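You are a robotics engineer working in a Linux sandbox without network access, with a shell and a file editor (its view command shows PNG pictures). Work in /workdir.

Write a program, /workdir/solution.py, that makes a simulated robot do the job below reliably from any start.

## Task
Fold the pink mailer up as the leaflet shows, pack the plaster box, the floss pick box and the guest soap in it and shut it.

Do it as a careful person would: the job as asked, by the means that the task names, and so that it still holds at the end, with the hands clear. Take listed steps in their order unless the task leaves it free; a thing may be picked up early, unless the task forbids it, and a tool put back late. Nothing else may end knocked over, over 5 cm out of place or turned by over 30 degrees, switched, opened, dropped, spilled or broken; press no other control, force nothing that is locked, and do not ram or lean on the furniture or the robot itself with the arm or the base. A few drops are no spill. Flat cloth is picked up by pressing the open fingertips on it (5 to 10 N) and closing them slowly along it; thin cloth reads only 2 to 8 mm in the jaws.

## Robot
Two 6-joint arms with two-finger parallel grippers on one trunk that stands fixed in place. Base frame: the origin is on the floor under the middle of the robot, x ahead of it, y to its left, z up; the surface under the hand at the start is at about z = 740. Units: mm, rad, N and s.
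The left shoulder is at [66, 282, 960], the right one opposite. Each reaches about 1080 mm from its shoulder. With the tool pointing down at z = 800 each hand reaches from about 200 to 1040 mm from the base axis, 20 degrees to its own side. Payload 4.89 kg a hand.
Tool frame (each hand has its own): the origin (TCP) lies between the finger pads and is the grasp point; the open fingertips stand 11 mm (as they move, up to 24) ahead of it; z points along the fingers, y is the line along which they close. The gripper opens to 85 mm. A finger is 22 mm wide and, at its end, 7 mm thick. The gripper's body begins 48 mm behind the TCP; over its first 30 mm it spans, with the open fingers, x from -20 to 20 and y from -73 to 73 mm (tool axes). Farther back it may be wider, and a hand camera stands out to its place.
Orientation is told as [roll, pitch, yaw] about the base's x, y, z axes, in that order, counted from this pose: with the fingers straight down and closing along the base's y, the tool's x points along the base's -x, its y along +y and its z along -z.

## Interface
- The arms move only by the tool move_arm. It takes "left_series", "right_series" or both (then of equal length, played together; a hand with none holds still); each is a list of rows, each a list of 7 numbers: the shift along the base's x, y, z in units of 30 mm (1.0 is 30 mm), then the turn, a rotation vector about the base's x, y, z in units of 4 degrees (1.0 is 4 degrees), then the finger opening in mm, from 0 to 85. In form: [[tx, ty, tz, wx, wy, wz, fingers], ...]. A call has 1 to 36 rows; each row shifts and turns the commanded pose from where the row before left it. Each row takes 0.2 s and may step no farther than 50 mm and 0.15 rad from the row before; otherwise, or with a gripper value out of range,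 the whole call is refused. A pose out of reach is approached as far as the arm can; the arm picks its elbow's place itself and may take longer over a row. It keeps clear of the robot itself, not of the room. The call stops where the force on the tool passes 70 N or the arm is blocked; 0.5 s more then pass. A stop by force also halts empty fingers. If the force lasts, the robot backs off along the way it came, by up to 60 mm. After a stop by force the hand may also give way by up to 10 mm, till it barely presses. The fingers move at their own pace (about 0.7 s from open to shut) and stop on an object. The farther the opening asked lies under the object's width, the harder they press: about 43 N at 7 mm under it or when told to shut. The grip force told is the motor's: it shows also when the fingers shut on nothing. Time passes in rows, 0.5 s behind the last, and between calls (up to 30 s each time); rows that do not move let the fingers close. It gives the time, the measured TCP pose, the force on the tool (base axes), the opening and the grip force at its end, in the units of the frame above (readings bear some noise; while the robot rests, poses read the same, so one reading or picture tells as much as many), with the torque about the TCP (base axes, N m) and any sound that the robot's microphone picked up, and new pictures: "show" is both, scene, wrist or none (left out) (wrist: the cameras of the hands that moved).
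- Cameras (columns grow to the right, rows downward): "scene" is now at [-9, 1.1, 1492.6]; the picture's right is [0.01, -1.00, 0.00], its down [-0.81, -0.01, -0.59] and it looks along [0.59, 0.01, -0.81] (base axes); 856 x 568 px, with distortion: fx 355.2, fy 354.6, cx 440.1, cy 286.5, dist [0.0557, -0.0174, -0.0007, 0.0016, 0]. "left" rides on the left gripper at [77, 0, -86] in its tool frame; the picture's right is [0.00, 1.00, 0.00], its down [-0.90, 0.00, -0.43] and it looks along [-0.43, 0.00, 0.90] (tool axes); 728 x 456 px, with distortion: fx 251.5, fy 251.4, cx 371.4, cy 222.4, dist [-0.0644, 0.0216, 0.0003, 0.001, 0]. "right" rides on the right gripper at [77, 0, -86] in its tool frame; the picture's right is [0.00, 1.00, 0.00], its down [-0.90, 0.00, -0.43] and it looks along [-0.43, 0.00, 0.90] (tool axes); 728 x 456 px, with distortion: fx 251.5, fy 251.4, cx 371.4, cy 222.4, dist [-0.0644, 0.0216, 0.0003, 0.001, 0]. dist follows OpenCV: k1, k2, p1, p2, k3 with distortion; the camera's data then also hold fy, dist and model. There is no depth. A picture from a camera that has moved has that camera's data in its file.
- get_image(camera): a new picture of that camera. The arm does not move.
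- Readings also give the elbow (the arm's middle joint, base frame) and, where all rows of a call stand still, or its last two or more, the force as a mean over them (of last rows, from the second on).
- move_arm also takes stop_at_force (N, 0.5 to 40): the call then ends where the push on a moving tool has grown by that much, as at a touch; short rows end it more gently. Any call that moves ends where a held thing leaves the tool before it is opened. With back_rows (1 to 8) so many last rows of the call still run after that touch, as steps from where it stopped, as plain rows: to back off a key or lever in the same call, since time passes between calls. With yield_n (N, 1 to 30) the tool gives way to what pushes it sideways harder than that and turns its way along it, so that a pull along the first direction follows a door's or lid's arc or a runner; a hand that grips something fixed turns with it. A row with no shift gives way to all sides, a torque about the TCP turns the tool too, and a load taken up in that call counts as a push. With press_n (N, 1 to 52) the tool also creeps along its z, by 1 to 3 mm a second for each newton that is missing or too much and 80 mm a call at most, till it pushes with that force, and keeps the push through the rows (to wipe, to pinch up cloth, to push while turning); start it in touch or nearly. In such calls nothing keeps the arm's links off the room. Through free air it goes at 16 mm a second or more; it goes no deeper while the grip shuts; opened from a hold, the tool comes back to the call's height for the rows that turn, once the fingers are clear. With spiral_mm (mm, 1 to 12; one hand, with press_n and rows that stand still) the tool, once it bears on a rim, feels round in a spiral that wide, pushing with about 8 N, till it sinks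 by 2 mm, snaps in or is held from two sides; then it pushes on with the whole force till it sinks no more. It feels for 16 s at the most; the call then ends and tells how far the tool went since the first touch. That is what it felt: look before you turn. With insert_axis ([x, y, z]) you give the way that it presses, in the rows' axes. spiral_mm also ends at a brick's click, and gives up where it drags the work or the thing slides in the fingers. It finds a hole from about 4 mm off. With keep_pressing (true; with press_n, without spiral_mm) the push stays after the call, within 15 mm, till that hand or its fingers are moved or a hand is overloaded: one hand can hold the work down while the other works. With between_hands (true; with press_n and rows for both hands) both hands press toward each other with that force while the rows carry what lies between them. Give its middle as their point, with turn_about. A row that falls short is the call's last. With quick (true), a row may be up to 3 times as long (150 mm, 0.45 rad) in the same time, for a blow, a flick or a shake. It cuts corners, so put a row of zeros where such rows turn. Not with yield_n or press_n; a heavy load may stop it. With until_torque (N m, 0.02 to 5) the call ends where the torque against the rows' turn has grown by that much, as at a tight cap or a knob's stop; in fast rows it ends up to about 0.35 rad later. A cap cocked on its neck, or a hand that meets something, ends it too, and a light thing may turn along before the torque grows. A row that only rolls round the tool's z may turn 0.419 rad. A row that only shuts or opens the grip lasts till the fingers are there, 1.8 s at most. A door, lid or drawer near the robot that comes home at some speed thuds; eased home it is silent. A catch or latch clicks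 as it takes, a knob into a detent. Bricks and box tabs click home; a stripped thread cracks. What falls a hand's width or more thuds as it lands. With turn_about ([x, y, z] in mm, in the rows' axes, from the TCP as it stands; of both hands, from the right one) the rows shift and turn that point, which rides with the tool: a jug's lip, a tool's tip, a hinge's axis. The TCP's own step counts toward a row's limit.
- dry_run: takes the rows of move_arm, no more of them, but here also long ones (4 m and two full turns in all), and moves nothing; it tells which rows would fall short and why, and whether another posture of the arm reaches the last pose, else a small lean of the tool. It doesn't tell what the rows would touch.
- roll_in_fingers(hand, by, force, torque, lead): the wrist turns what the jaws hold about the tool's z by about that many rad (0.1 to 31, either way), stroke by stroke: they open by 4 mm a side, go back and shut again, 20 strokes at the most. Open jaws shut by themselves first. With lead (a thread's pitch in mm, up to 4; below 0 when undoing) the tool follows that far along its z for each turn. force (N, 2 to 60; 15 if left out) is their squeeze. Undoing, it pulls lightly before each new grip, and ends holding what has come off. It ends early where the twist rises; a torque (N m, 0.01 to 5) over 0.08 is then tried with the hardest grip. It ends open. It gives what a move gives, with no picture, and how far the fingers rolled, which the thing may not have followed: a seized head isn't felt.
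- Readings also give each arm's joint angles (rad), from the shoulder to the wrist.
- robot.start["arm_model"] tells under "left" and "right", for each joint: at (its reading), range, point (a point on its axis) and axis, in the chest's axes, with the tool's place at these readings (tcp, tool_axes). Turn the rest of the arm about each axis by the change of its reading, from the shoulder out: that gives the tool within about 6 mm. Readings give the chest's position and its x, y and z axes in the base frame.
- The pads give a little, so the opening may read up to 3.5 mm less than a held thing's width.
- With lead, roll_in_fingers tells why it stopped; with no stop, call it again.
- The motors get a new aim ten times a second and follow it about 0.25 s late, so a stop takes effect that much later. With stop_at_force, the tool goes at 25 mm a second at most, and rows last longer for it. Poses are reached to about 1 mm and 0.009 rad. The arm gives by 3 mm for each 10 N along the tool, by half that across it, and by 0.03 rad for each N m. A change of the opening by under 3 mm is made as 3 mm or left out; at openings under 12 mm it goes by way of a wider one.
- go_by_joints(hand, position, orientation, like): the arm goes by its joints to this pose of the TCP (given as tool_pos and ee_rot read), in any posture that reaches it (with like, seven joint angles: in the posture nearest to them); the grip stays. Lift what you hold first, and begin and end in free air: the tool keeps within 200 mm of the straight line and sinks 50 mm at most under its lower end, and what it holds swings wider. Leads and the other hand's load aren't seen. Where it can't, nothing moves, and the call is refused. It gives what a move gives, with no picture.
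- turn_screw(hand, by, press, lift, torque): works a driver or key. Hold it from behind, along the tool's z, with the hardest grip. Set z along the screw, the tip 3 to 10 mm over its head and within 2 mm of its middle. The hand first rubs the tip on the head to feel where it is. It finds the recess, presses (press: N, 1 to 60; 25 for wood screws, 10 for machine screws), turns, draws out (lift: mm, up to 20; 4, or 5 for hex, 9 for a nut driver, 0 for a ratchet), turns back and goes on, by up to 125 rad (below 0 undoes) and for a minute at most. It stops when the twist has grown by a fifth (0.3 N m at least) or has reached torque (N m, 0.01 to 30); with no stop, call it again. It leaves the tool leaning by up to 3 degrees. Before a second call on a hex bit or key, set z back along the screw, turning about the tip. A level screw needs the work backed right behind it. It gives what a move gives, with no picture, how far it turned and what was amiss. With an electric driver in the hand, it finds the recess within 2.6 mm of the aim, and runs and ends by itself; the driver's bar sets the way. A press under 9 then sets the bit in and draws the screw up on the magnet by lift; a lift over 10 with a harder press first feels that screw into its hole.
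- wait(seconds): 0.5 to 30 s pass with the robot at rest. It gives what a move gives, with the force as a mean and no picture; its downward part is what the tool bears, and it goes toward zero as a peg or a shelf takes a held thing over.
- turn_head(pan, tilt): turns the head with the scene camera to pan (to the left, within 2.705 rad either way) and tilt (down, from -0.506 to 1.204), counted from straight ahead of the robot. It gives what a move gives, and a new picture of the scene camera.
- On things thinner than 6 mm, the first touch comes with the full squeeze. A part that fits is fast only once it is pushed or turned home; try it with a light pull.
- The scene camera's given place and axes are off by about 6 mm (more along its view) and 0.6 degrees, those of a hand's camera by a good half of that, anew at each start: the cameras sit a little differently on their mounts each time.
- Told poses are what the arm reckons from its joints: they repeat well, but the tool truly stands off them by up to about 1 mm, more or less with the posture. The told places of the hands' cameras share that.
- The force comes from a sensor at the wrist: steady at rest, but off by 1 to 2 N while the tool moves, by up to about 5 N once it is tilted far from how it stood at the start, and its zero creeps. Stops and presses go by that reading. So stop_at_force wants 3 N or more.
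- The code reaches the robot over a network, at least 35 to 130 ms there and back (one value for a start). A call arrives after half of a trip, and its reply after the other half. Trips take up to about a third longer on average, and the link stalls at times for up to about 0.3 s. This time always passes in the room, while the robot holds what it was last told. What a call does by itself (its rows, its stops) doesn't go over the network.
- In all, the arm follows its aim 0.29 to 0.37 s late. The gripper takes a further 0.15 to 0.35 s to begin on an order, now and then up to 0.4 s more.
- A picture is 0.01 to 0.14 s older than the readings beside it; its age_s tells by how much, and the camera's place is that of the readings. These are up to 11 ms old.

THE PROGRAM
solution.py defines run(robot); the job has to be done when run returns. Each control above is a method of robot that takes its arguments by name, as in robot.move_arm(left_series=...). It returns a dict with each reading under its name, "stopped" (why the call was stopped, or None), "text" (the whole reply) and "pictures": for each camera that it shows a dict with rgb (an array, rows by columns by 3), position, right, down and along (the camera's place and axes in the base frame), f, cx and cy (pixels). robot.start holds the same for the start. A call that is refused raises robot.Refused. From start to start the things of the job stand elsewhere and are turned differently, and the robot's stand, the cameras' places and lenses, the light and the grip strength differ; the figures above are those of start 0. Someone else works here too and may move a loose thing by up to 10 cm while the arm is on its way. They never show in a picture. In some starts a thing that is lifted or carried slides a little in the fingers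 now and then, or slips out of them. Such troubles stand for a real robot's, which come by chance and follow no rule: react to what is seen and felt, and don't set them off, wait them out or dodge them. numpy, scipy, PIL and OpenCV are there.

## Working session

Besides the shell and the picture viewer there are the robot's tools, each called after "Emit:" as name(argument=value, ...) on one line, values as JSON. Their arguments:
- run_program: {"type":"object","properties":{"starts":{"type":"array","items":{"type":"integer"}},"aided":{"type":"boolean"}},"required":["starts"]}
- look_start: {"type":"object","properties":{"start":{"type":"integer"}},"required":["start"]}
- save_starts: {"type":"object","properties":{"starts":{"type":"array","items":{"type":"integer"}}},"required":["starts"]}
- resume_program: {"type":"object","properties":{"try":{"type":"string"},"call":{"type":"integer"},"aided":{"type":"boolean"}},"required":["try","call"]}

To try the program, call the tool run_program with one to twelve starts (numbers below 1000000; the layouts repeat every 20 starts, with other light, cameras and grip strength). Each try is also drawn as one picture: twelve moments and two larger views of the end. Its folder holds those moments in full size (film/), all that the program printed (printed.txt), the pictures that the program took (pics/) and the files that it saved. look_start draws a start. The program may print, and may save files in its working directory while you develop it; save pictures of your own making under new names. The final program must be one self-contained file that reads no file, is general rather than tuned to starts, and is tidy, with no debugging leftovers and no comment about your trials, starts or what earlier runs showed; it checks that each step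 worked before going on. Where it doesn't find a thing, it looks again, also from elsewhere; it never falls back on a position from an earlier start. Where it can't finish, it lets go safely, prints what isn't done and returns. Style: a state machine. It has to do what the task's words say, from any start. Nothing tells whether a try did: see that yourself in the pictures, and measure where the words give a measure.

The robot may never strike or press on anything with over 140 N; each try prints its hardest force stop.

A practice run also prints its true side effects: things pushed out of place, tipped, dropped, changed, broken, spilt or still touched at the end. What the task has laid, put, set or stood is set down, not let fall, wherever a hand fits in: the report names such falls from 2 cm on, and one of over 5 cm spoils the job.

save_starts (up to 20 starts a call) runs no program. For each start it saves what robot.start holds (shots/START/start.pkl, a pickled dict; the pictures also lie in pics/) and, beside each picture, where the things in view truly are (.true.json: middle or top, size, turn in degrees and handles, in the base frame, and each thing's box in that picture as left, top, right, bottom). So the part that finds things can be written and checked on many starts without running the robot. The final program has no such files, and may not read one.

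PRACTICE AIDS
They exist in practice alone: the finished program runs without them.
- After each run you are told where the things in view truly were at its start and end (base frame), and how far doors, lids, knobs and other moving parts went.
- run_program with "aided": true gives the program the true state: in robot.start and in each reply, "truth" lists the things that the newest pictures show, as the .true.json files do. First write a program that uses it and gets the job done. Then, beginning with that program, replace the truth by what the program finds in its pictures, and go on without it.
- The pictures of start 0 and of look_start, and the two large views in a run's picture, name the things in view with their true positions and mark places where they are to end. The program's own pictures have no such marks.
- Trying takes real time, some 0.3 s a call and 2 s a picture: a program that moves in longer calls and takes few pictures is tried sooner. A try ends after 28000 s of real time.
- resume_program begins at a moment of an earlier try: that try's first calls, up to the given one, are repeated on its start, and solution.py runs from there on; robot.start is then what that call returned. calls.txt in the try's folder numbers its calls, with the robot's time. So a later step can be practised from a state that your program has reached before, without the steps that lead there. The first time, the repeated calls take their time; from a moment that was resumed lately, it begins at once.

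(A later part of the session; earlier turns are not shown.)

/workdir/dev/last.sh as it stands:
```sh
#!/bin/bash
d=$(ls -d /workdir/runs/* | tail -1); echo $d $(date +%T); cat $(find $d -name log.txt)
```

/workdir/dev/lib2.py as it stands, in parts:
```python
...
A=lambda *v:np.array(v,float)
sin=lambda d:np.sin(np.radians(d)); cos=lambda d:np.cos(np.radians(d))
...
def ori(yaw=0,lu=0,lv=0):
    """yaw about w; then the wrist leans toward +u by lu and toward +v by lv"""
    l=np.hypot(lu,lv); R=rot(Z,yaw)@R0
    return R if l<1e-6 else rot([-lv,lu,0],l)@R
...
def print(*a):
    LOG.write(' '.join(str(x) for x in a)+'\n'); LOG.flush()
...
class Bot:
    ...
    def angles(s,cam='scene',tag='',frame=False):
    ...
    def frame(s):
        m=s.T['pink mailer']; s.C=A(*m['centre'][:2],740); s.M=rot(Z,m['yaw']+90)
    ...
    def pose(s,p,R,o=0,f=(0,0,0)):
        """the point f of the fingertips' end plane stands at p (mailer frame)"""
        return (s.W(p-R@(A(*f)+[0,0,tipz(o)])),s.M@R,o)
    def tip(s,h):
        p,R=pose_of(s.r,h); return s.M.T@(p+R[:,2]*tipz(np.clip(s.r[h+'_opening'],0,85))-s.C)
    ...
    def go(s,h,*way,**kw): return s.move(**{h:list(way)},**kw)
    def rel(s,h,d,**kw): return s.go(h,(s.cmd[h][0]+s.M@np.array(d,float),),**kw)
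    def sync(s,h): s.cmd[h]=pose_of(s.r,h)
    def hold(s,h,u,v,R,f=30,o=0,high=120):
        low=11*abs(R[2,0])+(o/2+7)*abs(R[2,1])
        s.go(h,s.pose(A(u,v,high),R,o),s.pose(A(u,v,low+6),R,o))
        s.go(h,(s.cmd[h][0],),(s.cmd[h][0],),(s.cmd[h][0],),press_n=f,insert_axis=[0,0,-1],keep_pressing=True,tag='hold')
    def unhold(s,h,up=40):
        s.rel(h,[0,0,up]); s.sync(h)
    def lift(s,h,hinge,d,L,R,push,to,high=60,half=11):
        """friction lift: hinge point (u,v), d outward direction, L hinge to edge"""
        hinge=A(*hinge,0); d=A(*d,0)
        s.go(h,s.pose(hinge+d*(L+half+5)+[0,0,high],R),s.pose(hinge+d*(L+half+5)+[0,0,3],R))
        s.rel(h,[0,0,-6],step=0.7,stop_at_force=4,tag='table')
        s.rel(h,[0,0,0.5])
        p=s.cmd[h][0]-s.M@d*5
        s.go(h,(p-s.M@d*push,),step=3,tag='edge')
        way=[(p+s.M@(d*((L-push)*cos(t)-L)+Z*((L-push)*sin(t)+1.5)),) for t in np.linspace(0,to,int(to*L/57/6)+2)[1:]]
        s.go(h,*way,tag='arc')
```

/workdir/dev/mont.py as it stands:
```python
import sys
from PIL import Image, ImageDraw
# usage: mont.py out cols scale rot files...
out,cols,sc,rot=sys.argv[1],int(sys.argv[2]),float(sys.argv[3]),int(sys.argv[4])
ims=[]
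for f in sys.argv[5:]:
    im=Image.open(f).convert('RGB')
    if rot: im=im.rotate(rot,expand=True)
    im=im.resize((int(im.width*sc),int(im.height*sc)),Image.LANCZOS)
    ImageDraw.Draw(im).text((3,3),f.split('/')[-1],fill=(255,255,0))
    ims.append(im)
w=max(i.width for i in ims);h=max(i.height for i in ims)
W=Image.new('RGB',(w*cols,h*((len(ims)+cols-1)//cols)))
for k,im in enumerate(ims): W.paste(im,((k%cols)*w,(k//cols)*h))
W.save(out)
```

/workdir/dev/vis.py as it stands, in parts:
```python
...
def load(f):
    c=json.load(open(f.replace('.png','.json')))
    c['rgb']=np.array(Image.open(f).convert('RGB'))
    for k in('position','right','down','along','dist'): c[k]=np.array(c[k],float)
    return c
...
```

```bash
/workdir/dev/last.sh
```

```text
/workdir/runs/008_start0 07:26:04
2 hold r tip[ -20.2 -139.8    5.8] e[0. 0. 0.] F[ 0.8  1.2 26. ] 
4 table l tip[344.8  -0.2  -0.2] e[0. 0. 0.] F[1.1 0.5 1.2] touch
6 edge l tip[339.8   0.1   0.8] e[2.8 0.3 0.5] F[9.  1.9 0.5] 
7 arc l tip[320.7  -0.2  91.7] e[-0.1  0.  -0.6] F[ 0.4  0.2 -0.2] 
  #8  M[505, 311, 742] yaw1 tilt0 lid=-1
9 th l tip[274.1   0.5 167.7] e[ 0.8  0.5 -0.7] F[ 0.6 -0.3  0. ] 
  #10  M[506, 311, 742] yaw1 tilt0 lid=-1
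11 th l tip[204.    0.6 226. ] e[ 0.4  0.6 -0.9] F[0.7 0.2 0.4] 
  #12  M[506, 311, 742] yaw1 tilt0 lid=-1
  #14  M[506, 311, 742] yaw1 tilt0 lid=-1
  #16  M[506, 311, 742] yaw1 tilt0 lid=-1
```

View /workdir/runs/008_start0/film.png

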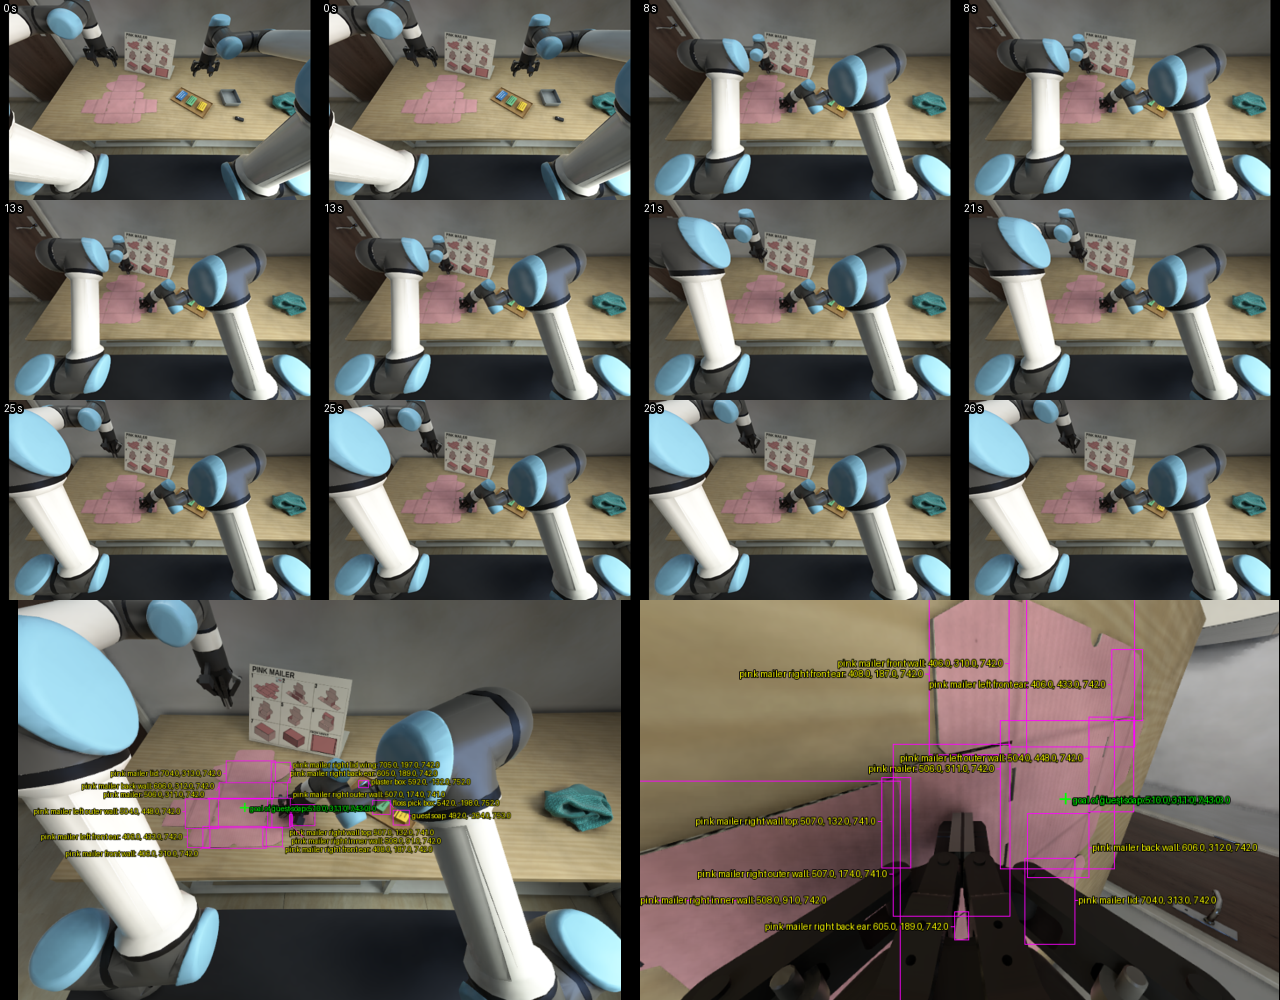

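```bash
cd /workdir; python3 - <<'EOF'
s=open('dev/lib2.py').read()
i=s.index("        p=s.cmd[h][0]-s.M@d*5")
s=s[:i]+'''        ax=[float(v) for v in -s.M@d]
        s.go(h,*[(s.cmd[h][0],)]*7,press_n=push,insert_axis=ax,tag='edge')
        p=s.cmd[h][0].copy()
        ts=np.r_[0,1*57/L,2.5*57/L,np.linspace(5*57/L,to,int(to*L/57/6)+1)]
        way=[(p+s.M@(d*(L*cos(t)-L)+Z*(L*sin(t))),) for t in ts[1:]]
        s.go(h,*way,press_n=push,insert_axis=ax,tag='arc')
'''
open('dev/lib2.py','w').write(s)
EOF
cat dev/lib2.py > solution.py; cat >> solution.py <<'EOF'
def run(robot):
    b=Bot(robot); b.frame()
    b.hold('right',0,-20,ori(0,0,-35),high=150)
    # back wall by the flap's tip
    b.lift('left',(61.5,-10),(1,0),267.5,ori(0),6,20)
    b.angles('left')
    p=b.tip('left')
    for th in (40,60):
        b.go('left',*[b.pose(A(61.5+258*cos(t)+11,-10,258*sin(t)),ori(0)) for t in np.linspace(th-18,th,10)],tag='th'); b.angles('left')
    b.rel('left',[20,0,30]); b.angles('scene')
EOF
```

```text
(no output)
```

Emit:
run_program(starts=[0], aided=true)

```text
start 0: the program ran to its end; ended at 27 s after 14 calls; force stops 0; side effects: mailer is still touched; picture: runs/009_start0/film.png
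truly, at the start (base frame, mm): pink mailer middle [506.0, 311.0, 741.0], turned -90.0 degrees; plaster box middle [592.0, -132.0, 752.0], turned 140.0 degrees; pink mailer inside top [510.0, 311.0, 743.0], turned -90.0 degrees; floss pick box middle [542.0, -198.0, 752.0], turned 143.0 degrees; guest soap middle [492.0, -264.0, 753.0], turned 146.0 degrees; order tray middle [542.0, -198.0, 746.0], turned 143.0 degrees; pink mailer back wall middle [606.0, 311.0, 741.0], turned to -0.0 degrees (shut 90.0, open 0.0); grey tub middle [568.0, -475.0, 760.0], turned -90.0 degrees; pink mailer right back ear middle [605.0, 188.0, 741.0], turned to 0.0 degrees (shut 90.0, open 0.0); pink mailer right outer wall middle [507.0, 174.0, 741.0], turned to -0.0 degrees (shut 90.0, open 0.0); pink mailer front wall middle [406.0, 310.0, 741.0], turned to 0.0 degrees (shut 90.0, open 0.0); pink mailer left back ear middle [604.0, 434.0, 741.0], turned to 0.0 degrees (shut 90.0, open 0.0); pink mailer left outer wall middle [505.0, 448.0, 741.0], turned to 0.0 degrees (shut 90.0, open 0.0); pink mailer lid middle [704.0, 312.0, 741.0], turned to 0.0 degrees (shut 90.0, open 0.0); pink mailer right wall top middle [507.0, 132.0, 741.0], turned to 0.0 degrees (shut 90.0, open 0.0); pink mailer right front ear middle [408.0, 187.0, 741.0], turned to -0.0 degrees (shut 90.0, open 0.0)
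truly, at the end (base frame, mm): pink mailer middle [506.0, 311.0, 741.0], turned -90.0 degrees; plaster box middle [592.0, -132.0, 752.0], turned 140.0 degrees; pink mailer inside top [510.0, 311.0, 743.0], turned -90.0 degrees; pink mailer right outer wall middle [507.0, 174.0, 741.0], turned to 0.0 degrees (shut 90.0, open 0.0); pink mailer front wall middle [406.0, 310.0, 742.0], turned to 0.0 degrees (shut 90.0, open 0.0); pink mailer back wall middle [606.0, 312.0, 742.0], turned to 0.7 degrees (shut 90.0, open 0.0); pink mailer right front ear middle [408.0, 188.0, 742.0], turned to 0.0 degrees (shut 90.0, open 0.0); pink mailer right back ear middle [606.0, 189.0, 742.0], turned to 0.0 degrees (shut 90.0, open 0.0); pink mailer right wall top middle [507.0, 132.0, 742.0], turned to -0.0 degrees (shut 90.0, open 0.0); pink mailer left outer wall middle [505.0, 448.0, 742.0], turned to 0.0 degrees (shut 90.0, open 0.0); pink mailer right inner wall middle [508.0, 91.0, 742.0], turned to -0.0 degrees (shut 90.0, open 0.0); pink mailer left front ear middle [407.0, 433.0, 742.0], turned to 0.0 degrees (shut 90.0, open 0.0); pink mailer left back ear middle [604.0, 434.0, 742.0], turned to -0.0 degrees (shut 90.0, open 0.0); pink mailer lid middle [705.0, 312.0, 742.0], turned to -1.1 degrees (shut 90.0, open 0.0); pink mailer left wall top middle [505.0, 490.0, 742.0], turned to -0.0 degrees (shut 90.0, open 0.0); pink mailer right lid wing middle [705.0, 196.0, 742.0], turned to 0.9 degrees (shut 90.0, open 0.0)
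truly, parts that move: pink mailer back wall turns from 90 (shut) to 0 (open) degrees: -0 at the start, -0 to 0.7 on the way, 0.7 at the end; pink mailer right back ear turns from 90 (shut) to 0 (open) degrees: 0 at the start, 0 to 0 on the way, 0 at the end; pink mailer right outer wall turns from 90 (shut) to 0 (open) degrees: -0 at the start, -0 to -0 on the way, 0 at the end; pink mailer front wall turns from 90 (shut) to 0 (open) degrees: 0 at the start, 0 to 0 on the way, 0 at the end; pink mailer left back ear turns from 90 (shut) to 0 (open) degrees: 0 at the start, 0 to 0 on the way, -0 at the end; pink mailer left outer wall turns from 90 (shut) to 0 (open) degrees: 0 at the start, 0 to 0 on the way, 0 at the end; pink mailer lid turns from 90 (shut) to 0 (open) degrees: 0 at the start, -1.1 to 0 on the way, -1.1 at the end; pink mailer right wall top turns from 90 (shut) to 0 (open) degrees: 0 at the start, 0 to 0 on the way, -0 at the end
```

```bash
/workdir/dev/last.sh
```

```text
/workdir/runs/009_start0 07:33:41
2 hold r tip[ -0.6 -20.1   4.9] e[0. 0. 0.] F[-0.4 -2.9 23.3] 
4 table l tip[344.7 -10.2  -0.2] e[0. 0. 0.] F[0.3 0.8 1.4] touch
6 edge l tip[340.3 -10.5   0.1] e[0. 0. 0.] F[ 5.5 -1.2  0.4] 
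7 arc l tip[318.5 -10.2  91.8] e[0. 0. 0.] F[ 0.3 -0.1  0.4] 
  #8  M[506, 311, 741] yaw0 tilt0 B=1 flap=1 lid=-1
9 th l tip[270.7  -9.7 165.4] e[ 0.6  0.2 -0.5] F[-0.5  0.3 -0.7] 
  #10  M[506, 311, 741] yaw0 tilt0 B=1 flap=1
11 th l tip[201.7  -9.4 222.8] e[ 0.2  0.5 -0.7] F[ 0.4 -0.2 -0.4] 
  #12  M[506, 311, 741] yaw0 tilt0 B=1 lid=-1
  #14  M[506, 311, 741] yaw0 tilt0 B=1 lid=-1
```

```bash
cd /workdir; cat dev/lib2.py > solution.py; cat >> solution.py <<'EOF'
def run(robot):
    b=Bot(robot); b.frame()
    b.hold('right',0,-20,ori(0,0,-35),high=150)
    h='left'; R=ori(0)
    b.go(h,b.pose(A(345,-10,60),R),b.pose(A(345,-10,3),R))
    b.rel(h,[0,0,-6],step=0.7,stop_at_force=4,tag='table')
    b.rel(h,[0,0,0.5])
    b.rel(h,[-9,0,0],step=3,tag='edge')
    for dz in (1,1,1,1,2,3,5,10):
        b.rel(h,[0,0,dz],tag='up'); b.angles('left'); print({k:b.ang[k] for k in('B','lid','flap')})
    # the wing's slanted edge
    d=A(0.945,0.328,0); R=ori(19)
    e=A(243,110,0)
    b.rel(h,[0,0,40])
    b.go(h,b.pose(e+d*16+[0,0,60],R),b.pose(e+d*16+[0,0,3],R))
    b.rel(h,[0,0,-6],step=0.7,stop_at_force=4,tag='table')
    b.rel(h,[0,0,0.5])
    b.rel(h,-d*9,step=3,tag='edge')
    for dz in (1,1,1,1,2,3,5,10):
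        b.rel(h,[0,0,dz],tag='up'); b.angles('left'); print({k:b.ang.get(k) for k in('B','lid','flap','llw')})
EOF
```

```text
(no output)
```

Emit:
run_program(starts=[0], aided=true)

```text
start 0: the program ran to its end; ended at 40 s after 43 calls; force stops 0; side effects: mailer is still touched; mailer left dust is still touched; picture: runs/010_start0/film.png
truly, at the start (base frame, mm): pink mailer middle [506.0, 311.0, 741.0], turned -90.0 degrees; plaster box middle [592.0, -132.0, 752.0], turned 140.0 degrees; pink mailer inside top [510.0, 311.0, 743.0], turned -90.0 degrees; floss pick box middle [542.0, -198.0, 752.0], turned 143.0 degrees; guest soap middle [492.0, -264.0, 753.0], turned 146.0 degrees; order tray middle [542.0, -198.0, 746.0], turned 143.0 degrees; pink mailer back wall middle [606.0, 311.0, 741.0], turned to -0.0 degrees (shut 90.0, open 0.0); grey tub middle [568.0, -475.0, 760.0], turned -90.0 degrees; pink mailer right back ear middle [605.0, 188.0, 741.0], turned to 0.0 degrees (shut 90.0, open 0.0); pink mailer right outer wall middle [507.0, 174.0, 741.0], turned to -0.0 degrees (shut 90.0, open 0.0); pink mailer front wall middle [406.0, 310.0, 741.0], turned to 0.0 degrees (shut 90.0, open 0.0); pink mailer left back ear middle [604.0, 434.0, 741.0], turned to 0.0 degrees (shut 90.0, open 0.0); pink mailer left outer wall middle [505.0, 448.0, 741.0], turned to 0.0 degrees (shut 90.0, open 0.0); pink mailer lid middle [704.0, 312.0, 741.0], turned to 0.0 degrees (shut 90.0, open 0.0); pink mailer right wall top middle [507.0, 132.0, 741.0], turned to 0.0 degrees (shut 90.0, open 0.0); pink mailer right front ear middle [408.0, 187.0, 741.0], turned to -0.0 degrees (shut 90.0, open 0.0)
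truly, at the end (base frame, mm): pink mailer middle [506.0, 311.0, 741.0], turned -90.0 degrees; pink mailer inside top [510.0, 311.0, 743.0], turned -90.0 degrees; pink mailer left lid wing middle [702.0, 428.0, 759.0], turned to 2.9 degrees (shut 90.0, open 0.0); pink mailer right outer wall middle [507.0, 174.0, 742.0], turned to 0.0 degrees (shut 90.0, open 0.0); pink mailer back wall middle [606.0, 312.0, 745.0], turned to 5.1 degrees (shut 90.0, open 0.0); pink mailer front wall middle [406.0, 310.0, 742.0], turned to 0.0 degrees (shut 90.0, open 0.0); pink mailer tuck flap middle [797.0, 313.0, 773.0], turned to 0.9 degrees (shut 90.0, open 0.0); pink mailer lid middle [703.0, 312.0, 758.0], turned to 3.7 degrees (shut 90.0, open 0.0); pink mailer right back ear middle [605.0, 189.0, 745.0], turned to 0.0 degrees (shut 90.0, open 0.0); pink mailer right front ear middle [408.0, 188.0, 742.0], turned to 0.0 degrees (shut 90.0, open 0.0); pink mailer right wall top middle [507.0, 132.0, 742.0], turned to -0.0 degrees (shut 90.0, open 0.0); pink mailer left back ear middle [604.0, 434.0, 745.0], turned to 0.0 degrees (shut 90.0, open 0.0); pink mailer left outer wall middle [505.0, 448.0, 741.0], turned to 0.0 degrees (shut 90.0, open 0.0); pink mailer left front ear middle [407.0, 433.0, 742.0], turned to 0.0 degrees (shut 90.0, open 0.0); pink mailer right inner wall middle [507.0, 91.0, 742.0], turned to -0.0 degrees (shut 90.0, open 0.0); pink mailer left wall top middle [505.0, 490.0, 741.0], turned to -0.0 degrees (shut 90.0, open 0.0)
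truly, parts that move: pink mailer back wall turns from 90 (shut) to 0 (open) degrees: -0 at the start, -0 to 5.1 on the way, 5.1 at the end; pink mailer right back ear turns from 90 (shut) to 0 (open) degrees: 0 at the start, 0 to 0 on the way, 0 at the end; pink mailer right outer wall turns from 90 (shut) to 0 (open) degrees: -0 at the start, -0 to -0 on the way, 0 at the end; pink mailer front wall turns from 90 (shut) to 0 (open) degrees: 0 at the start, 0 to 0 on the way, 0 at the end; pink mailer left back ear turns from 90 (shut) to 0 (open) degrees: 0 at the start, 0 to 0 on the way, 0 at the end; pink mailer left outer wall turns from 90 (shut) to 0 (open) degrees: 0 at the start, 0 to 0 on the way, 0 at the end; pink mailer lid turns from 90 (shut) to 0 (open) degrees: 0 at the start, -0.3 to 4 on the way, 3.7 at the end; pink mailer right wall top turns from 90 (shut) to 0 (open) degrees: 0 at the start, 0 to 0 on the way, -0 at the end
```

```bash
/workdir/dev/last.sh | grep -v "^  #"
```

```text
/workdir/runs/010_start0 07:44:05
2 hold r tip[ -0.7 -19.8   5. ] e[0. 0. 0.] F[ 0.  -2.6 23.5] 
4 table l tip[344.5 -10.4  -0.2] e[0. 0. 0.] F[ 0.7 -0.1  2.1] touch
6 edge l tip[340.1 -10.    1.1] e[4.3 0.4 0.8] F[12.1  0.4  0.1] 
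7 up l tip[340.   -9.9   2.4] e[4.1 0.5 1.1] F[13.  -0.2 -0.5] 
{'B': 0.0, 'lid': 0.7, 'flap': 0.0}
9 up l tip[340.1  -9.9   3.7] e[4.2 0.5 1.4] F[13.4 -0.2 -0.1] 
{'B': 0.0, 'lid': 1.0, 'flap': 0.1}
11 up l tip[340.3 -10.1   4.3] e[4.5 0.3 1. ] F[10.  -0.3 -0.3] 
{'B': 0.1, 'lid': 1.1, 'flap': 0.1}
13 up l tip[340.1 -10.    5.6] e[4.2 0.4 1.3] F[12.   0.3 -0.8] 
{'B': 0.1, 'lid': 1.4, 'flap': 0.3}
15 up l tip[340.1  -9.9   7.4] e[4.3 0.5 1.1] F[10.   0.7 -0.8] 
{'B': 0.4, 'lid': 1.6, 'flap': 0.3}
17 up l tip[339.7 -10.1  10.5] e[3.9 0.3 1.2] F[9.7 0.4 0.4] 
{'B': 0.7, 'lid': 2.0, 'flap': 0.3}
19 up l tip[339.7 -10.1  15.5] e[3.9 0.3 1.2] F[ 9.2  0.8 -0.2] 
{'B': 1.1, 'lid': 2.8, 'flap': 0.6}
21 up l tip[338.6 -10.   25.1] e[2.9 0.4 0.8] F[ 8.2  0.3 -0.4] 
{'B': 2.1, 'lid': 4.0, 'flap': 1.2}
25 table l tip[259.2 115.3  -0.2] e[0. 0. 0.] F[0.8 1.  1.5] touch
27 edge l tip[253.9 114.    1. ] e[3.  1.6 0.7] F[ 9.2  2.4 -0.3] 
28 up l tip[253.9 114.    1.5] e[3.  1.6 0.2] F[ 9.2  2.4 -0.1] 
{'B': 0.4, 'lid': 0.2, 'flap': 0.9, 'llw': 0.3}
30 up l tip[254.1 113.9   3. ] e[3.2 1.5 0.7] F[ 9.6  2.9 -0.2] 
{'B': 0.7, 'lid': 0.5, 'flap': 0.9, 'llw': 0.5}
32 up l tip[253.9 113.8   3.4] e[3.1 1.4 0.1] F[7.4 2.9 0.1] 
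{'B': 0.8, 'lid': 0.5, 'flap': 0.9, 'llw': 0.6}
34 up l tip[253.7 114.    5.1] e[2.8 1.6 0.8] F[ 9.9  3.6 -0.1] 
{'B': 1.1, 'lid': 0.8, 'flap': 0.9, 'llw': 0.8}
36 up l tip[253.6 114.1   6.3] e[2.8 1.7 0. ] F[ 7.9  3.2 -0.6] 
{'B': 1.4, 'lid': 0.9, 'flap': 0.9, 'llw': 1.0}
38 up l tip[253.8 113.9   9.7] e[3.  1.5 0.4] F[ 7.1  3.6 -1.1] 
{'B': 2.1, 'lid': 1.3, 'flap': 0.9, 'llw': 1.4}
40 up l tip[253.2 113.9  15. ] e[2.4 1.5 0.7] F[ 5.4  2.9 -0.5] 
{'B': 3.2, 'lid': 2.3, 'flap': 0.9, 'llw': 1.9}
42 up l tip[252.3 114.   23.9] e[ 1.5  1.6 -0.4] F[ 4.8  3.  -1.3] 
{'B': 5.1, 'lid': 3.7, 'flap': 0.9, 'llw': 2.9}
```

```bash
cd /workdir; python3 - <<'EOF'
s=open('dev/lib2.py').read()
i=s.index("    def lift(")
s=s[:i]+'''    def lift(s,h,hinge,d,L,yaw,push,to,high=60,shrink=0):
        """friction lift: hinge point (u,v), d outward direction, L hinge to edge"""
        hinge=A(*hinge,0); d=A(*d,0); R=ori(yaw); half=11*abs(R[:,0]@d)+7*abs(R[:,1]@d)
        s.go(h,s.pose(hinge+d*(L+half+6)+[0,0,high],R),s.pose(hinge+d*(L+half+6)+[0,0,3],R))
        s.rel(h,[0,0,-6],step=0.7,stop_at_force=4,tag='table')
        s.rel(h,[0,0,0.4])
        s.rel(h,-d*12,step=1.2,stop_at_force=4,tag='edge')
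        p=s.cmd[h][0]
        s.go(h,(p-s.M@d*push,),step=2,tag='push')
        way=[(p+s.M@(d*((L-push-shrink*t/to)*cos(t)-L)+Z*((L-push-shrink*t/to)*sin(t)+0.5)),) for t in np.linspace(0,to,int(to*L/57/(4+L/40))+2)[1:]]
        s.go(h,*way,tag='arc')
    def sweep_pose(s,hinge,d,L,yaw,th,depth,lean):
        hinge=A(*hinge,1.5); d=A(*d,0); R=ori(yaw,*(d[:2]*lean)); R1=ori(yaw); half=11*abs(R1[:,0]@d)+7*abs(R1[:,1]@d)
        e=d*cos(th)+Z*sin(th); n=d*sin(th)-Z*cos(th); f=d*sin(lean)+Z*cos(lean); fn=d*cos(lean)-Z*sin(lean)
        K=hinge+1.5*n+(L*e-depth*f if th+lean<90 else (L-depth)*e)
        return s.pose(K+fn*half*(1 if n@f<0.999 and th+lean<180 else -1),R)
    def ear(s,h,sgn,side,th,to,yaw,hh=20,r=42):
        R=ori(yaw,0,side*52)
        e=A(sgn*cos(th),0,sin(th)); n=A(-sgn*sin(th),0,cos(th)); v=A(0,side,0)
        O=A(sgn*61.5,side*95,1.5)+e*hh
        def at(a): return O+r*(v*cos(a)+n*sin(a))+1.5*(v*sin(a)-n*cos(a))+v*4.3-n*11*np.clip((90-a)/20,-1,1)
        p0=at(0)-n*14
        s.go(h,s.pose(p0+v*70+Z*60,R),s.pose(p0+v*30,R),s.pose(p0,R),tag='ear0')
        s.go(h,*[s.pose(at(a),R) for a in np.arange(0,to+1,10)],tag='ear',step=12)
        s.angles(h)
        s.go(h,s.pose(at(130),R),s.pose(at(90)+v*10,R),s.pose(at(90)+v*70+Z*40,R),step=20)
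'''
open('dev/lib2.py','w').write(s)
EOF
cat dev/lib2.py > solution.py; cat >> solution.py <<'EOF'
def run(robot):
    b=Bot(robot); b.frame()
    b.hold('right',0,-20,ori(0,0,-35),high=150,f=35)
    b.lift('left',(61.5,-10),(1,0),267.5,0,3.5,55)
    b.angles('left')
    b.go('left',b.pose(A(290,-10,230),ori(0))); b.angles('left')
    b.go('left',b.pose(A(150,120,260),ori(0)),b.pose(A(-150,40,120),ori(0)))
    b.lift('left',(-61.5,-25),(-1,0),77,0,4.5,50)
    b.rel('left',[-45,0,0]); b.angles('left',frame=True)
    b.unhold('right')
    b.hold('right',-15,-145,ori(0,0,-50),high=60,f=25)
    # back wall
    S=lambda th,dep,lean=0:b.sweep_pose((61.5,0),(1,0),267.5,0,th,dep,lean)
    b.go('left',b.pose(A(-150,40,260),ori(0)),b.pose(A(330,0,260),ori(0)),b.pose(A(335,0,80),ori(0)))
    b.go('left',*[S(t,30) for t in range(25,91,5)],tag='B90'); b.angles('left')
    b.go('left',*[S(t,30+(t-90)*2) for t in range(95,141,5)],tag='B140'); b.angles('scene')
    b.go('left',*[S(t,30+(t-90)*2) for t in range(130,89,-10)],*[S(t,30) for t in (80,70,62)],b.pose(A(230,0,320),ori(0))); b.angles('left')
    # front wall
    S=lambda th,dep,lean:b.sweep_pose((-61.5,-25),(-1,0),77,0,th,dep,lean)
    b.go('left',b.pose(A(100,100,330),ori(0)),b.pose(A(-100,40,250),ori(0)),b.pose(A(-165,-25,60),ori(0,-20)),b.pose(A(-160,-25,14),ori(0,-20)))
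    b.go('left',*[S(t,17,20) for t in range(20,141,10)],tag='F140'); b.angles('left')
    robot.wait(seconds=15); b.angles('left')
    b.go('left',*[S(t,17,20) for t in range(120,50,-20)],b.pose(A(-140,-25,120),ori(0,-20))); b.angles('left',frame=True)
    b.angles('scene')
EOF
```

```text
(no output)
```

Emit:
run_program(starts=[0], aided=true)

```text
start 0: the program ran to its end; ended at 85 s after 38 calls; force stops 0; side effects: mailer right side is still touched; picture: runs/011_start0/film.png
truly, at the start (base frame, mm): pink mailer middle [506.0, 311.0, 741.0], turned -90.0 degrees; plaster box middle [592.0, -132.0, 752.0], turned 140.0 degrees; pink mailer inside top [510.0, 311.0, 743.0], turned -90.0 degrees; floss pick box middle [542.0, -198.0, 752.0], turned 143.0 degrees; guest soap middle [492.0, -264.0, 753.0], turned 146.0 degrees; order tray middle [542.0, -198.0, 746.0], turned 143.0 degrees; pink mailer back wall middle [606.0, 311.0, 741.0], turned to -0.0 degrees (shut 90.0, open 0.0); grey tub middle [568.0, -475.0, 760.0], turned -90.0 degrees; pink mailer right back ear middle [605.0, 188.0, 741.0], turned to 0.0 degrees (shut 90.0, open 0.0); pink mailer right outer wall middle [507.0, 174.0, 741.0], turned to -0.0 degrees (shut 90.0, open 0.0); pink mailer front wall middle [406.0, 310.0, 741.0], turned to 0.0 degrees (shut 90.0, open 0.0); pink mailer left back ear middle [604.0, 434.0, 741.0], turned to 0.0 degrees (shut 90.0, open 0.0); pink mailer left outer wall middle [505.0, 448.0, 741.0], turned to 0.0 degrees (shut 90.0, open 0.0); pink mailer lid middle [704.0, 312.0, 741.0], turned to 0.0 degrees (shut 90.0, open 0.0); pink mailer right wall top middle [507.0, 132.0, 741.0], turned to 0.0 degrees (shut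 90.0, open 0.0); pink mailer right front ear middle [408.0, 187.0, 741.0], turned to -0.0 degrees (shut 90.0, open 0.0)
truly, at the end (base frame, mm): pink mailer middle [507.0, 311.0, 742.0], turned -90.0 degrees; plaster box middle [592.0, -132.0, 752.0], turned 140.0 degrees; pink mailer inside top [511.0, 311.0, 743.0], turned -90.0 degrees; floss pick box middle [542.0, -198.0, 752.0], turned 143.0 degrees; guest soap middle [492.0, -264.0, 753.0], turned 146.0 degrees; pink mailer right wall top middle [509.0, 132.0, 741.0], turned to 0.3 degrees (shut 90.0, open 0.0); pink mailer right outer wall middle [508.0, 174.0, 741.0], turned to -0.0 degrees (shut 90.0, open 0.0); pink mailer right inner wall middle [509.0, 91.0, 742.0], turned to -0.0 degrees (shut 90.0, open 0.0); pink mailer right front ear middle [410.0, 187.0, 742.0], turned to 0.0 degrees (shut 90.0, open 0.0); pink mailer right back ear middle [607.0, 189.0, 742.0], turned to 0.0 degrees (shut 90.0, open 0.0); pink mailer front wall middle [408.0, 310.0, 742.0], turned to 0.1 degrees (shut 90.0, open 0.0); pink mailer back wall middle [608.0, 312.0, 742.0], turned to -0.0 degrees (shut 90.0, open 0.0); pink mailer right lid wing middle [707.0, 196.0, 742.0], turned to 0.1 degrees (shut 90.0, open 0.0); pink mailer left front ear middle [408.0, 433.0, 742.0], turned to 0.0 degrees (shut 90.0, open 0.0); pink mailer lid middle [706.0, 312.0, 741.0], turned to 0.0 degrees (shut 90.0, open 0.0); pink mailer left outer wall middle [507.0, 448.0, 742.0], turned to -0.0 degrees (shut 90.0, open 0.0)
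truly, parts that move: pink mailer back wall turns from 90 (shut) to 0 (open) degrees: -0 at the start, -0 to -0 on the way, -0 at the end; pink mailer right back ear turns from 90 (shut) to 0 (open) degrees: 0 at the start, 0 to 0 on the way, 0 at the end; pink mailer right outer wall turns from 90 (shut) to 0 (open) degrees: -0 at the start, -0 to -0 on the way, -0 at the end; pink mailer front wall turns from 90 (shut) to 0 (open) degrees: 0 at the start, 0 to 0.2 on the way, 0.1 at the end; pink mailer left back ear turns from 90 (shut) to 0 (open) degrees: 0 at the start, 0 to 0 on the way, 0 at the end; pink mailer left outer wall turns from 90 (shut) to 0 (open) degrees: 0 at the start, 0 to 0 on the way, -0 at the end; pink mailer lid turns from 90 (shut) to 0 (open) degrees: 0 at the start, 0 to 0.3 on the way, 0 at the end; pink mailer right wall top turns from 90 (shut) to 0 (open) degrees: 0 at the start, 0 to 0.3 on the way, 0.3 at the end
```

```bash
/workdir/dev/last.sh
```

```text
/workdir/runs/011_start0 08:01:34
2 hold r tip[ -0.7 -19.8   5. ] e[0. 0. 0.] F[-0.6 -3.1 26.9] 
4 table l tip[346.  -10.3  -0.2] e[0. 0. 0.] F[0.4 0.9 1.6] touch
6 edge l tip[340.3  -9.6  -0. ] e[0. 0. 0.] F[ 2.5  0.5 -0.1] touch
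7 push l tip[340.4  -9.7   1.1] e[ 3.4 -0.1  1.1] F[11.1  1.2  0.3] 
8 arc l tip[224.  -10.1 216.4] e[-0.1 -0.5 -0.4] F[-0.1  0.2 -0.5] 
  #9  M[506, 311, 741] yaw0 tilt0
  #11  M[506, 311, 741] yaw0 tilt0
14 table l tip[-156.2  -25.8   -0.2] e[0. 0. 0.] F[-0.4  0.1  0.4] touch
16 edge l tip[-149.   -25.2    0.4] e[0. 0. 0.] F[-0.3  0.  -0.1] touch
17 push l tip[-148.   -25.4   -0.1] e[-3.3 -0.2 -0.5] F[-9.   1.6  2.5] 
18 arc l tip[-118.4  -24.8   56.4] e[ 0.2  0.4 -0. ] F[0.1 0.2 0. ] 
  #20  M[508, 311, 741] yaw0 tilt0
23 hold r tip[ -15.1 -145.4    8.1] e[0. 0. 0.] F[ 3.7 -1.2 23.4] 
25 B90 l tip[ 73.9  -0.2 239.5] e[-0.1 -0.2  0.5] F[ 0.2 -0.3  0.4] 
  #26  M[507, 311, 742] yaw0 tilt0
27 B140 l tip[-31.4  -0.3  91.3] e[ 0.5 -0.3  0.2] F[0.3 0.2 0.1] 
  #28  M[507, 311, 742] yaw0 tilt0
  #30  M[507, 311, 742] yaw0 tilt0
32 F140 l tip[-21.2 -14.3 114.2] e[ 7.  10.6 77.2] F[1.1 0.3 0.8] 
  #33  M[507, 311, 742] yaw0 tilt0
  #34  M[507, 311, 742] yaw0 tilt0
  #36  M[507, 311, 742] yaw0 tilt0
  #37  M[507, 311, 742] yaw0 tilt0
```

```bash
cd /workdir; cat dev/lib2.py > solution.py; cat >> solution.py <<'EOF'
def run(robot):
    b=Bot(robot); b.frame()
    b.hold('right',0,-20,ori(0,0,-35),high=150,f=35)
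    h='left'; R=ori(0); L=77; d=A(-1,0,0)
    def edge():
        b.go(h,b.pose(A(-158,-25,30),R),b.pose(A(-158,-25,3),R))
        b.rel(h,[0,0,-6],step=0.7,stop_at_force=4)
        b.rel(h,[0,0,0.3])
        b.rel(h,-d*14,step=1.2,stop_at_force=4,tag='edge')
        b.rel(h,-d*4.5,step=2,tag='push')
    for step,dz in ((6,6),(6,12),(3,12),(1.5,12)):
        edge()
        b.rel(h,[0.5*dz*dz/77,0,dz],step=step,tag='up %s %s'%(step,dz)); b.angles('left')
        b.rel(h,[-15,0,0]); b.angles('left',frame=True)
        if b.ang['F']>1.5:
            b.go(h,b.pose(A(-150,-25,40),R),b.pose(A(-125,-25,40),R),b.pose(A(-125,-25,1),R),b.pose(A(-125,-25,30),R)); b.angles('left')
    # friction of the pad on card and table
    for u,v in ((-100,60),(-190,60)):
        b.go(h,b.pose(A(u,v,30),R),b.pose(A(u,v,6),R))
        b.rel(h,[0,0,-10],step=0.7,stop_at_force=4,tag='touch')
        b.rel(h,[0,0,-3],tag='press')
        for i in range(3): b.rel(h,[4,0,0],step=2,tag='drag')
        b.rel(h,[0,0,20]); b.sync(h)
EOF
```

```text
(no output)
```

Emit:
run_program(starts=[0], aided=true)

```text
start 0: the program ran to its end; ended at 71 s after 52 calls; force stops 0; side effects: mailer is still touched; picture: runs/012_start0/film.png
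truly, at the start (base frame, mm): pink mailer middle [506.0, 311.0, 741.0], turned -90.0 degrees; plaster box middle [592.0, -132.0, 752.0], turned 140.0 degrees; pink mailer inside top [510.0, 311.0, 743.0], turned -90.0 degrees; floss pick box middle [542.0, -198.0, 752.0], turned 143.0 degrees; guest soap middle [492.0, -264.0, 753.0], turned 146.0 degrees; order tray middle [542.0, -198.0, 746.0], turned 143.0 degrees; pink mailer back wall middle [606.0, 311.0, 741.0], turned to -0.0 degrees (shut 90.0, open 0.0); grey tub middle [568.0, -475.0, 760.0], turned -90.0 degrees; pink mailer right back ear middle [605.0, 188.0, 741.0], turned to 0.0 degrees (shut 90.0, open 0.0); pink mailer right outer wall middle [507.0, 174.0, 741.0], turned to -0.0 degrees (shut 90.0, open 0.0); pink mailer front wall middle [406.0, 310.0, 741.0], turned to 0.0 degrees (shut 90.0, open 0.0); pink mailer left back ear middle [604.0, 434.0, 741.0], turned to 0.0 degrees (shut 90.0, open 0.0); pink mailer left outer wall middle [505.0, 448.0, 741.0], turned to 0.0 degrees (shut 90.0, open 0.0); pink mailer lid middle [704.0, 312.0, 741.0], turned to 0.0 degrees (shut 90.0, open 0.0); pink mailer right wall top middle [507.0, 132.0, 741.0], turned to 0.0 degrees (shut 90.0, open 0.0); pink mailer right front ear middle [408.0, 187.0, 741.0], turned to -0.0 degrees (shut 90.0, open 0.0)
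truly, at the end (base frame, mm): pink mailer middle [508.0, 311.0, 741.0], turned -90.0 degrees; pink mailer inside top [512.0, 311.0, 743.0], turned -90.0 degrees; pink mailer right outer wall middle [508.0, 174.0, 742.0], turned to 0.0 degrees (shut 90.0, open 0.0); pink mailer front wall middle [408.0, 311.0, 741.0], turned to 0.0 degrees (shut 90.0, open 0.0); pink mailer back wall middle [608.0, 312.0, 741.0], turned to 0.0 degrees (shut 90.0, open 0.0); pink mailer left front ear middle [408.0, 434.0, 742.0], turned to 0.0 degrees (shut 90.0, open 0.0); pink mailer right front ear middle [409.0, 188.0, 742.0], turned to 0.0 degrees (shut 90.0, open 0.0); pink mailer right back ear middle [607.0, 189.0, 742.0], turned to 0.0 degrees (shut 90.0, open 0.0); pink mailer right wall top middle [508.0, 132.0, 742.0], turned to -0.0 degrees (shut 90.0, open 0.0); pink mailer left outer wall middle [507.0, 448.0, 742.0], turned to 0.0 degrees (shut 90.0, open 0.0); pink mailer right inner wall middle [509.0, 91.0, 742.0], turned to -0.0 degrees (shut 90.0, open 0.0); pink mailer left back ear middle [606.0, 435.0, 742.0], turned to 0.0 degrees (shut 90.0, open 0.0); pink mailer lid middle [706.0, 312.0, 741.0], turned to -0.0 degrees (shut 90.0, open 0.0); pink mailer left wall top middle [507.0, 490.0, 742.0], turned to -0.0 degrees (shut 90.0, open 0.0); pink mailer left inner wall middle [506.0, 531.0, 742.0], turned to -0.0 degrees (shut 90.0, open 0.0); pink mailer left lid wing middle [705.0, 428.0, 742.0], turned to 0.0 degrees (shut 90.0, open 0.0)
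truly, parts that move: pink mailer back wall turns from 90 (shut) to 0 (open) degrees: -0 at the start, -0 to -0 on the way, 0 at the end; pink mailer right back ear turns from 90 (shut) to 0 (open) degrees: 0 at the start, 0 to 0 on the way, 0 at the end; pink mailer right outer wall turns from 90 (shut) to 0 (open) degrees: -0 at the start, -0 to -0 on the way, 0 at the end; pink mailer front wall turns from 90 (shut) to 0 (open) degrees: 0 at the start, 0 to 8.2 on the way, 0 at the end; pink mailer left back ear turns from 90 (shut) to 0 (open) degrees: 0 at the start, 0 to 0 on the way, 0 at the end; pink mailer left outer wall turns from 90 (shut) to 0 (open) degrees: 0 at the start, 0 to 0 on the way, 0 at the end; pink mailer lid turns from 90 (shut) to 0 (open) degrees: 0 at the start, 0 to 0 on the way, -0 at the end; pink mailer right wall top turns from 90 (shut) to 0 (open) degrees: 0 at the start, 0 to 0 on the way, -0 at the end
```

```bash
/workdir/dev/last.sh
```

```text
/workdir/runs/012_start0 08:13:31
2 hold r tip[ -0.5 -19.7   5. ] e[0. 0. 0.] F[-0.7 -3.5 26. ] 
6 edge l tip[-149.   -26.4    0.5] e[0. 0. 0.] F[0.2 0.1 0. ] touch
7 push l tip[-148.1  -26.    -0.2] e[-3.3  0.4 -0.7] F[-8.5  1.7  2.5] 
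8 up 6 6 l tip[-148.   -25.8    4.7] e[-3.4  0.6 -1.8] F[-7.8  0.4 -1.2] 
  #9  M[507, 311, 741] yaw0 tilt0 F=4
  #11  M[507, 311, 741] yaw0 tilt0 F=1
15 edge l tip[-149.1  -24.5    0.2] e[0. 0. 0.] F[0.1 0.6 0.3] touch
16 push l tip[-149.   -24.5   -0.2] e[-4.1  0.  -0.4] F[-10.6  -1.5   2.7] 
17 up 6 12 l tip[-148.   -24.8   10.3] e[-4.  -0.3 -1.9] F[-10.    1.5  -0.8] 
  #18  M[507, 311, 741] yaw0 tilt0 F=8
  #20  M[507, 311, 741] yaw0 tilt0
24 edge l tip[-154.6  -24.4    0.2] e[0. 0. 0.] F[0.4 0.5 0.3] touch
25 push l tip[-149.7  -24.3    0.4] e[0.4 0.1 0.2] F[-0.2  0.1  0.1] 
26 up 3 12 l tip[-148.5  -24.9   12. ] e[ 0.7 -0.5 -0.2] F[0.3 0.2 0. ] 
  #27  M[507, 311, 741] yaw0 tilt0
  #29  M[507, 311, 741] yaw0 tilt0
33 edge l tip[-149.9  -25.6    0.4] e[0. 0. 0.] F[-0.6  0.3 -0.2] touch
34 push l tip[-148.6  -25.6   -0.1] e[-3.   0.  -0.5] F[-8.4 -2.3  1.8] 
35 up 1.5 12 l tip[-148.   -25.4   10.2] e[-3.2  0.2 -2.2] F[-7.6 -2.2 -1.4] 
  #36  M[507, 311, 741] yaw0 tilt0 F=8
  #38  M[507, 311, 741] yaw0 tilt0
40 touch l tip[-99.9  60.2   2.7] e[0. 0. 0.] F[ 0.1 -0.2  0.7] touch
41 press l tip[-100.1   60.1    2.5] e[-0.2 -0.1  2.8] F[-0.5  0.7  8.1] 
42 drag l tip[-98.3  59.7   2.4] e[-2.3 -0.5  2.7] F[-6.1  0.4  9.8] 
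43 drag l tip[-93.8  60.4   2.6] e[-1.8  0.2  2.9] F[-6.3 -1.  10.5] 
44 drag l tip[-90.2  59.8   2.3] e[-2.2 -0.4  2.6] F[-7.3  0.7 12.3] 
47 touch l tip[-184.7   60.8   26.9] e[ 5.3  0.8 30.9] F[ 0.3 -0.1  0.1] 
48 press l tip[-184.7   60.8   26.9] e[ 5.3  0.8 33.9] F[0.5 0.1 0.2] 
49 drag l tip[-180.5   60.2   26.4] e[ 5.5  0.2 33.4] F[-1.  -0.5 -0.3] 
50 drag l tip[-176.5   60.3   26.7] e[ 5.5  0.3 33.7] F[-0.4  0.5 -0.1] 
51 drag l tip[-172.2   61.    27. ] e[ 5.8  1.  34. ] F[ 0.  -0.1 -0.4] 
```

```bash
cd /workdir
cat > dev/kin.py <<'EOF'
import numpy as np, pickle
from scipy.spatial.transform import Rotation as Rot
R0=np.diag([-1.,1,-1])
class Arm:
    def __init__(s,start,h):
        m=start['arm_model'][h]; s.keep=[0,1,3,4,5,6]
        c=np.array([0,0,960.])
        s.at=np.array(m['at'])[s.keep]; s.rng=np.array(m['range'])[s.keep]
        s.pt=np.array(m['point'])[s.keep]+c; s.ax=np.array(m['axis'])[s.keep]
        s.tcp=np.array(m['tcp'])+c; s.R=np.array(m['tool_axes']).T
    def fk(s,q):
        R=np.eye(3); t=np.zeros(3); P=[];Ax=[]
        for i in range(6):
            p=R@s.pt[i]+t; a=R@s.ax[i]; P.append(p); Ax.append(a)
            Ri=Rot.from_rotvec(a/np.linalg.norm(a)*(q[i]-s.at[i])).as_matrix()
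            R=Ri@R; t=Ri@(t-p)+p
        return R@s.tcp+t,R@s.R,np.array(P),np.array(Ax)
    def ik(s,p,R,q=None):
        q=s.at.copy() if q is None else q.copy()
        for it in range(100):
            t,Rq,P,Ax=s.fk(q)
            e=np.r_[(p-t)/300,Rot.from_matrix(R@Rq.T).as_rotvec()]
            if np.linalg.norm(e)<1e-4: return q,True
            J=np.r_[np.cross(Ax,t-P).T/300,Ax.T]
            dq=J.T@np.linalg.solve(J@J.T+1e-4*np.eye(6),e)
            q+=dq*min(1,0.3/np.abs(dq).max())
        return q,False
if __name__=='__main__':
    np.set_printoptions(precision=2,suppress=True)
    st=pickle.load(open('/workdir/shots/0/start.pkl','rb'))
    L=Arm(st,'left')
    print(L.rng)
    print(L.ik(np.array([349.5,341.1,779.3]),R0))
    print(L.ik(np.array([322,371.5,791.]),R0))
    print(L.ik(np.array([317,371.5,770.]),R0))
    Rl=Rot.from_rotvec([0,-np.radians(20),0]).as_matrix()@R0
    for p in ([506-160,286,754],[506-100,286,800],[506-28,286,777],[506-21,297,854]):
        q,ok=L.ik(np.array(p,float)-Rl[:,2]*24,Rl); print(p,q,ok,L.fk(q)[2][3:].round().tolist())
EOF
python3 dev/kin.py; cd runs/011_start0; ls film; python3 /workdir/dev/mont.py /tmp/a.png 2 0.8 0 $(ls film/* | tail -6 | head -4)
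```

```text
[[-2.97  2.97]
 [-1.66  1.95]
 [ 0.03  2.86]
 [-1.15  4.76]
 [-2.97  2.97]
 [-3.05  3.05]]
(array([-0.2 ,  0.05,  2.71,  2.76,  1.57, -0.2 ]), True)
(array([-0.34, -0.11,  2.78,  2.67,  1.57, -0.34]), True)
(array([-0.35,  0.01,  2.82,  2.83,  1.57, -0.35]), True)
[346, 286, 754] [ 0.    0.35  2.91  3.61  1.57 -0.  ] True [[161.0, 413.0, 970.0], [161.0, 286.0, 970.0], [289.0, 286.0, 910.0]]
[406, 286, 800] [ 0.    0.06  2.73  3.14  1.57 -0.  ] True [[221.0, 413.0, 1016.0], [221.0, 286.0, 1016.0], [349.0, 286.0, 956.0]]
[478, 286, 777] [ 0.    0.28  2.56  3.2   1.57 -0.  ] True [[293.0, 413.0, 993.0], [293.0, 286.0, 993.0], [421.0, 286.0, 933.0]]
[485, 297, 854] [-0.03  0.01  2.5   2.85  1.56 -0.03] True [[296.0, 421.0, 1070.0], [300.0, 294.0, 1070.0], [428.0, 297.0, 1010.0]]
00_0s.png
01_5s.png
02_12s.png
03_29s.png
04_34s.png
05_41s.png
06_50s.png
07_56s.png
08_56s.png
09_83s.png
10_85s.png
11_85s.png
```

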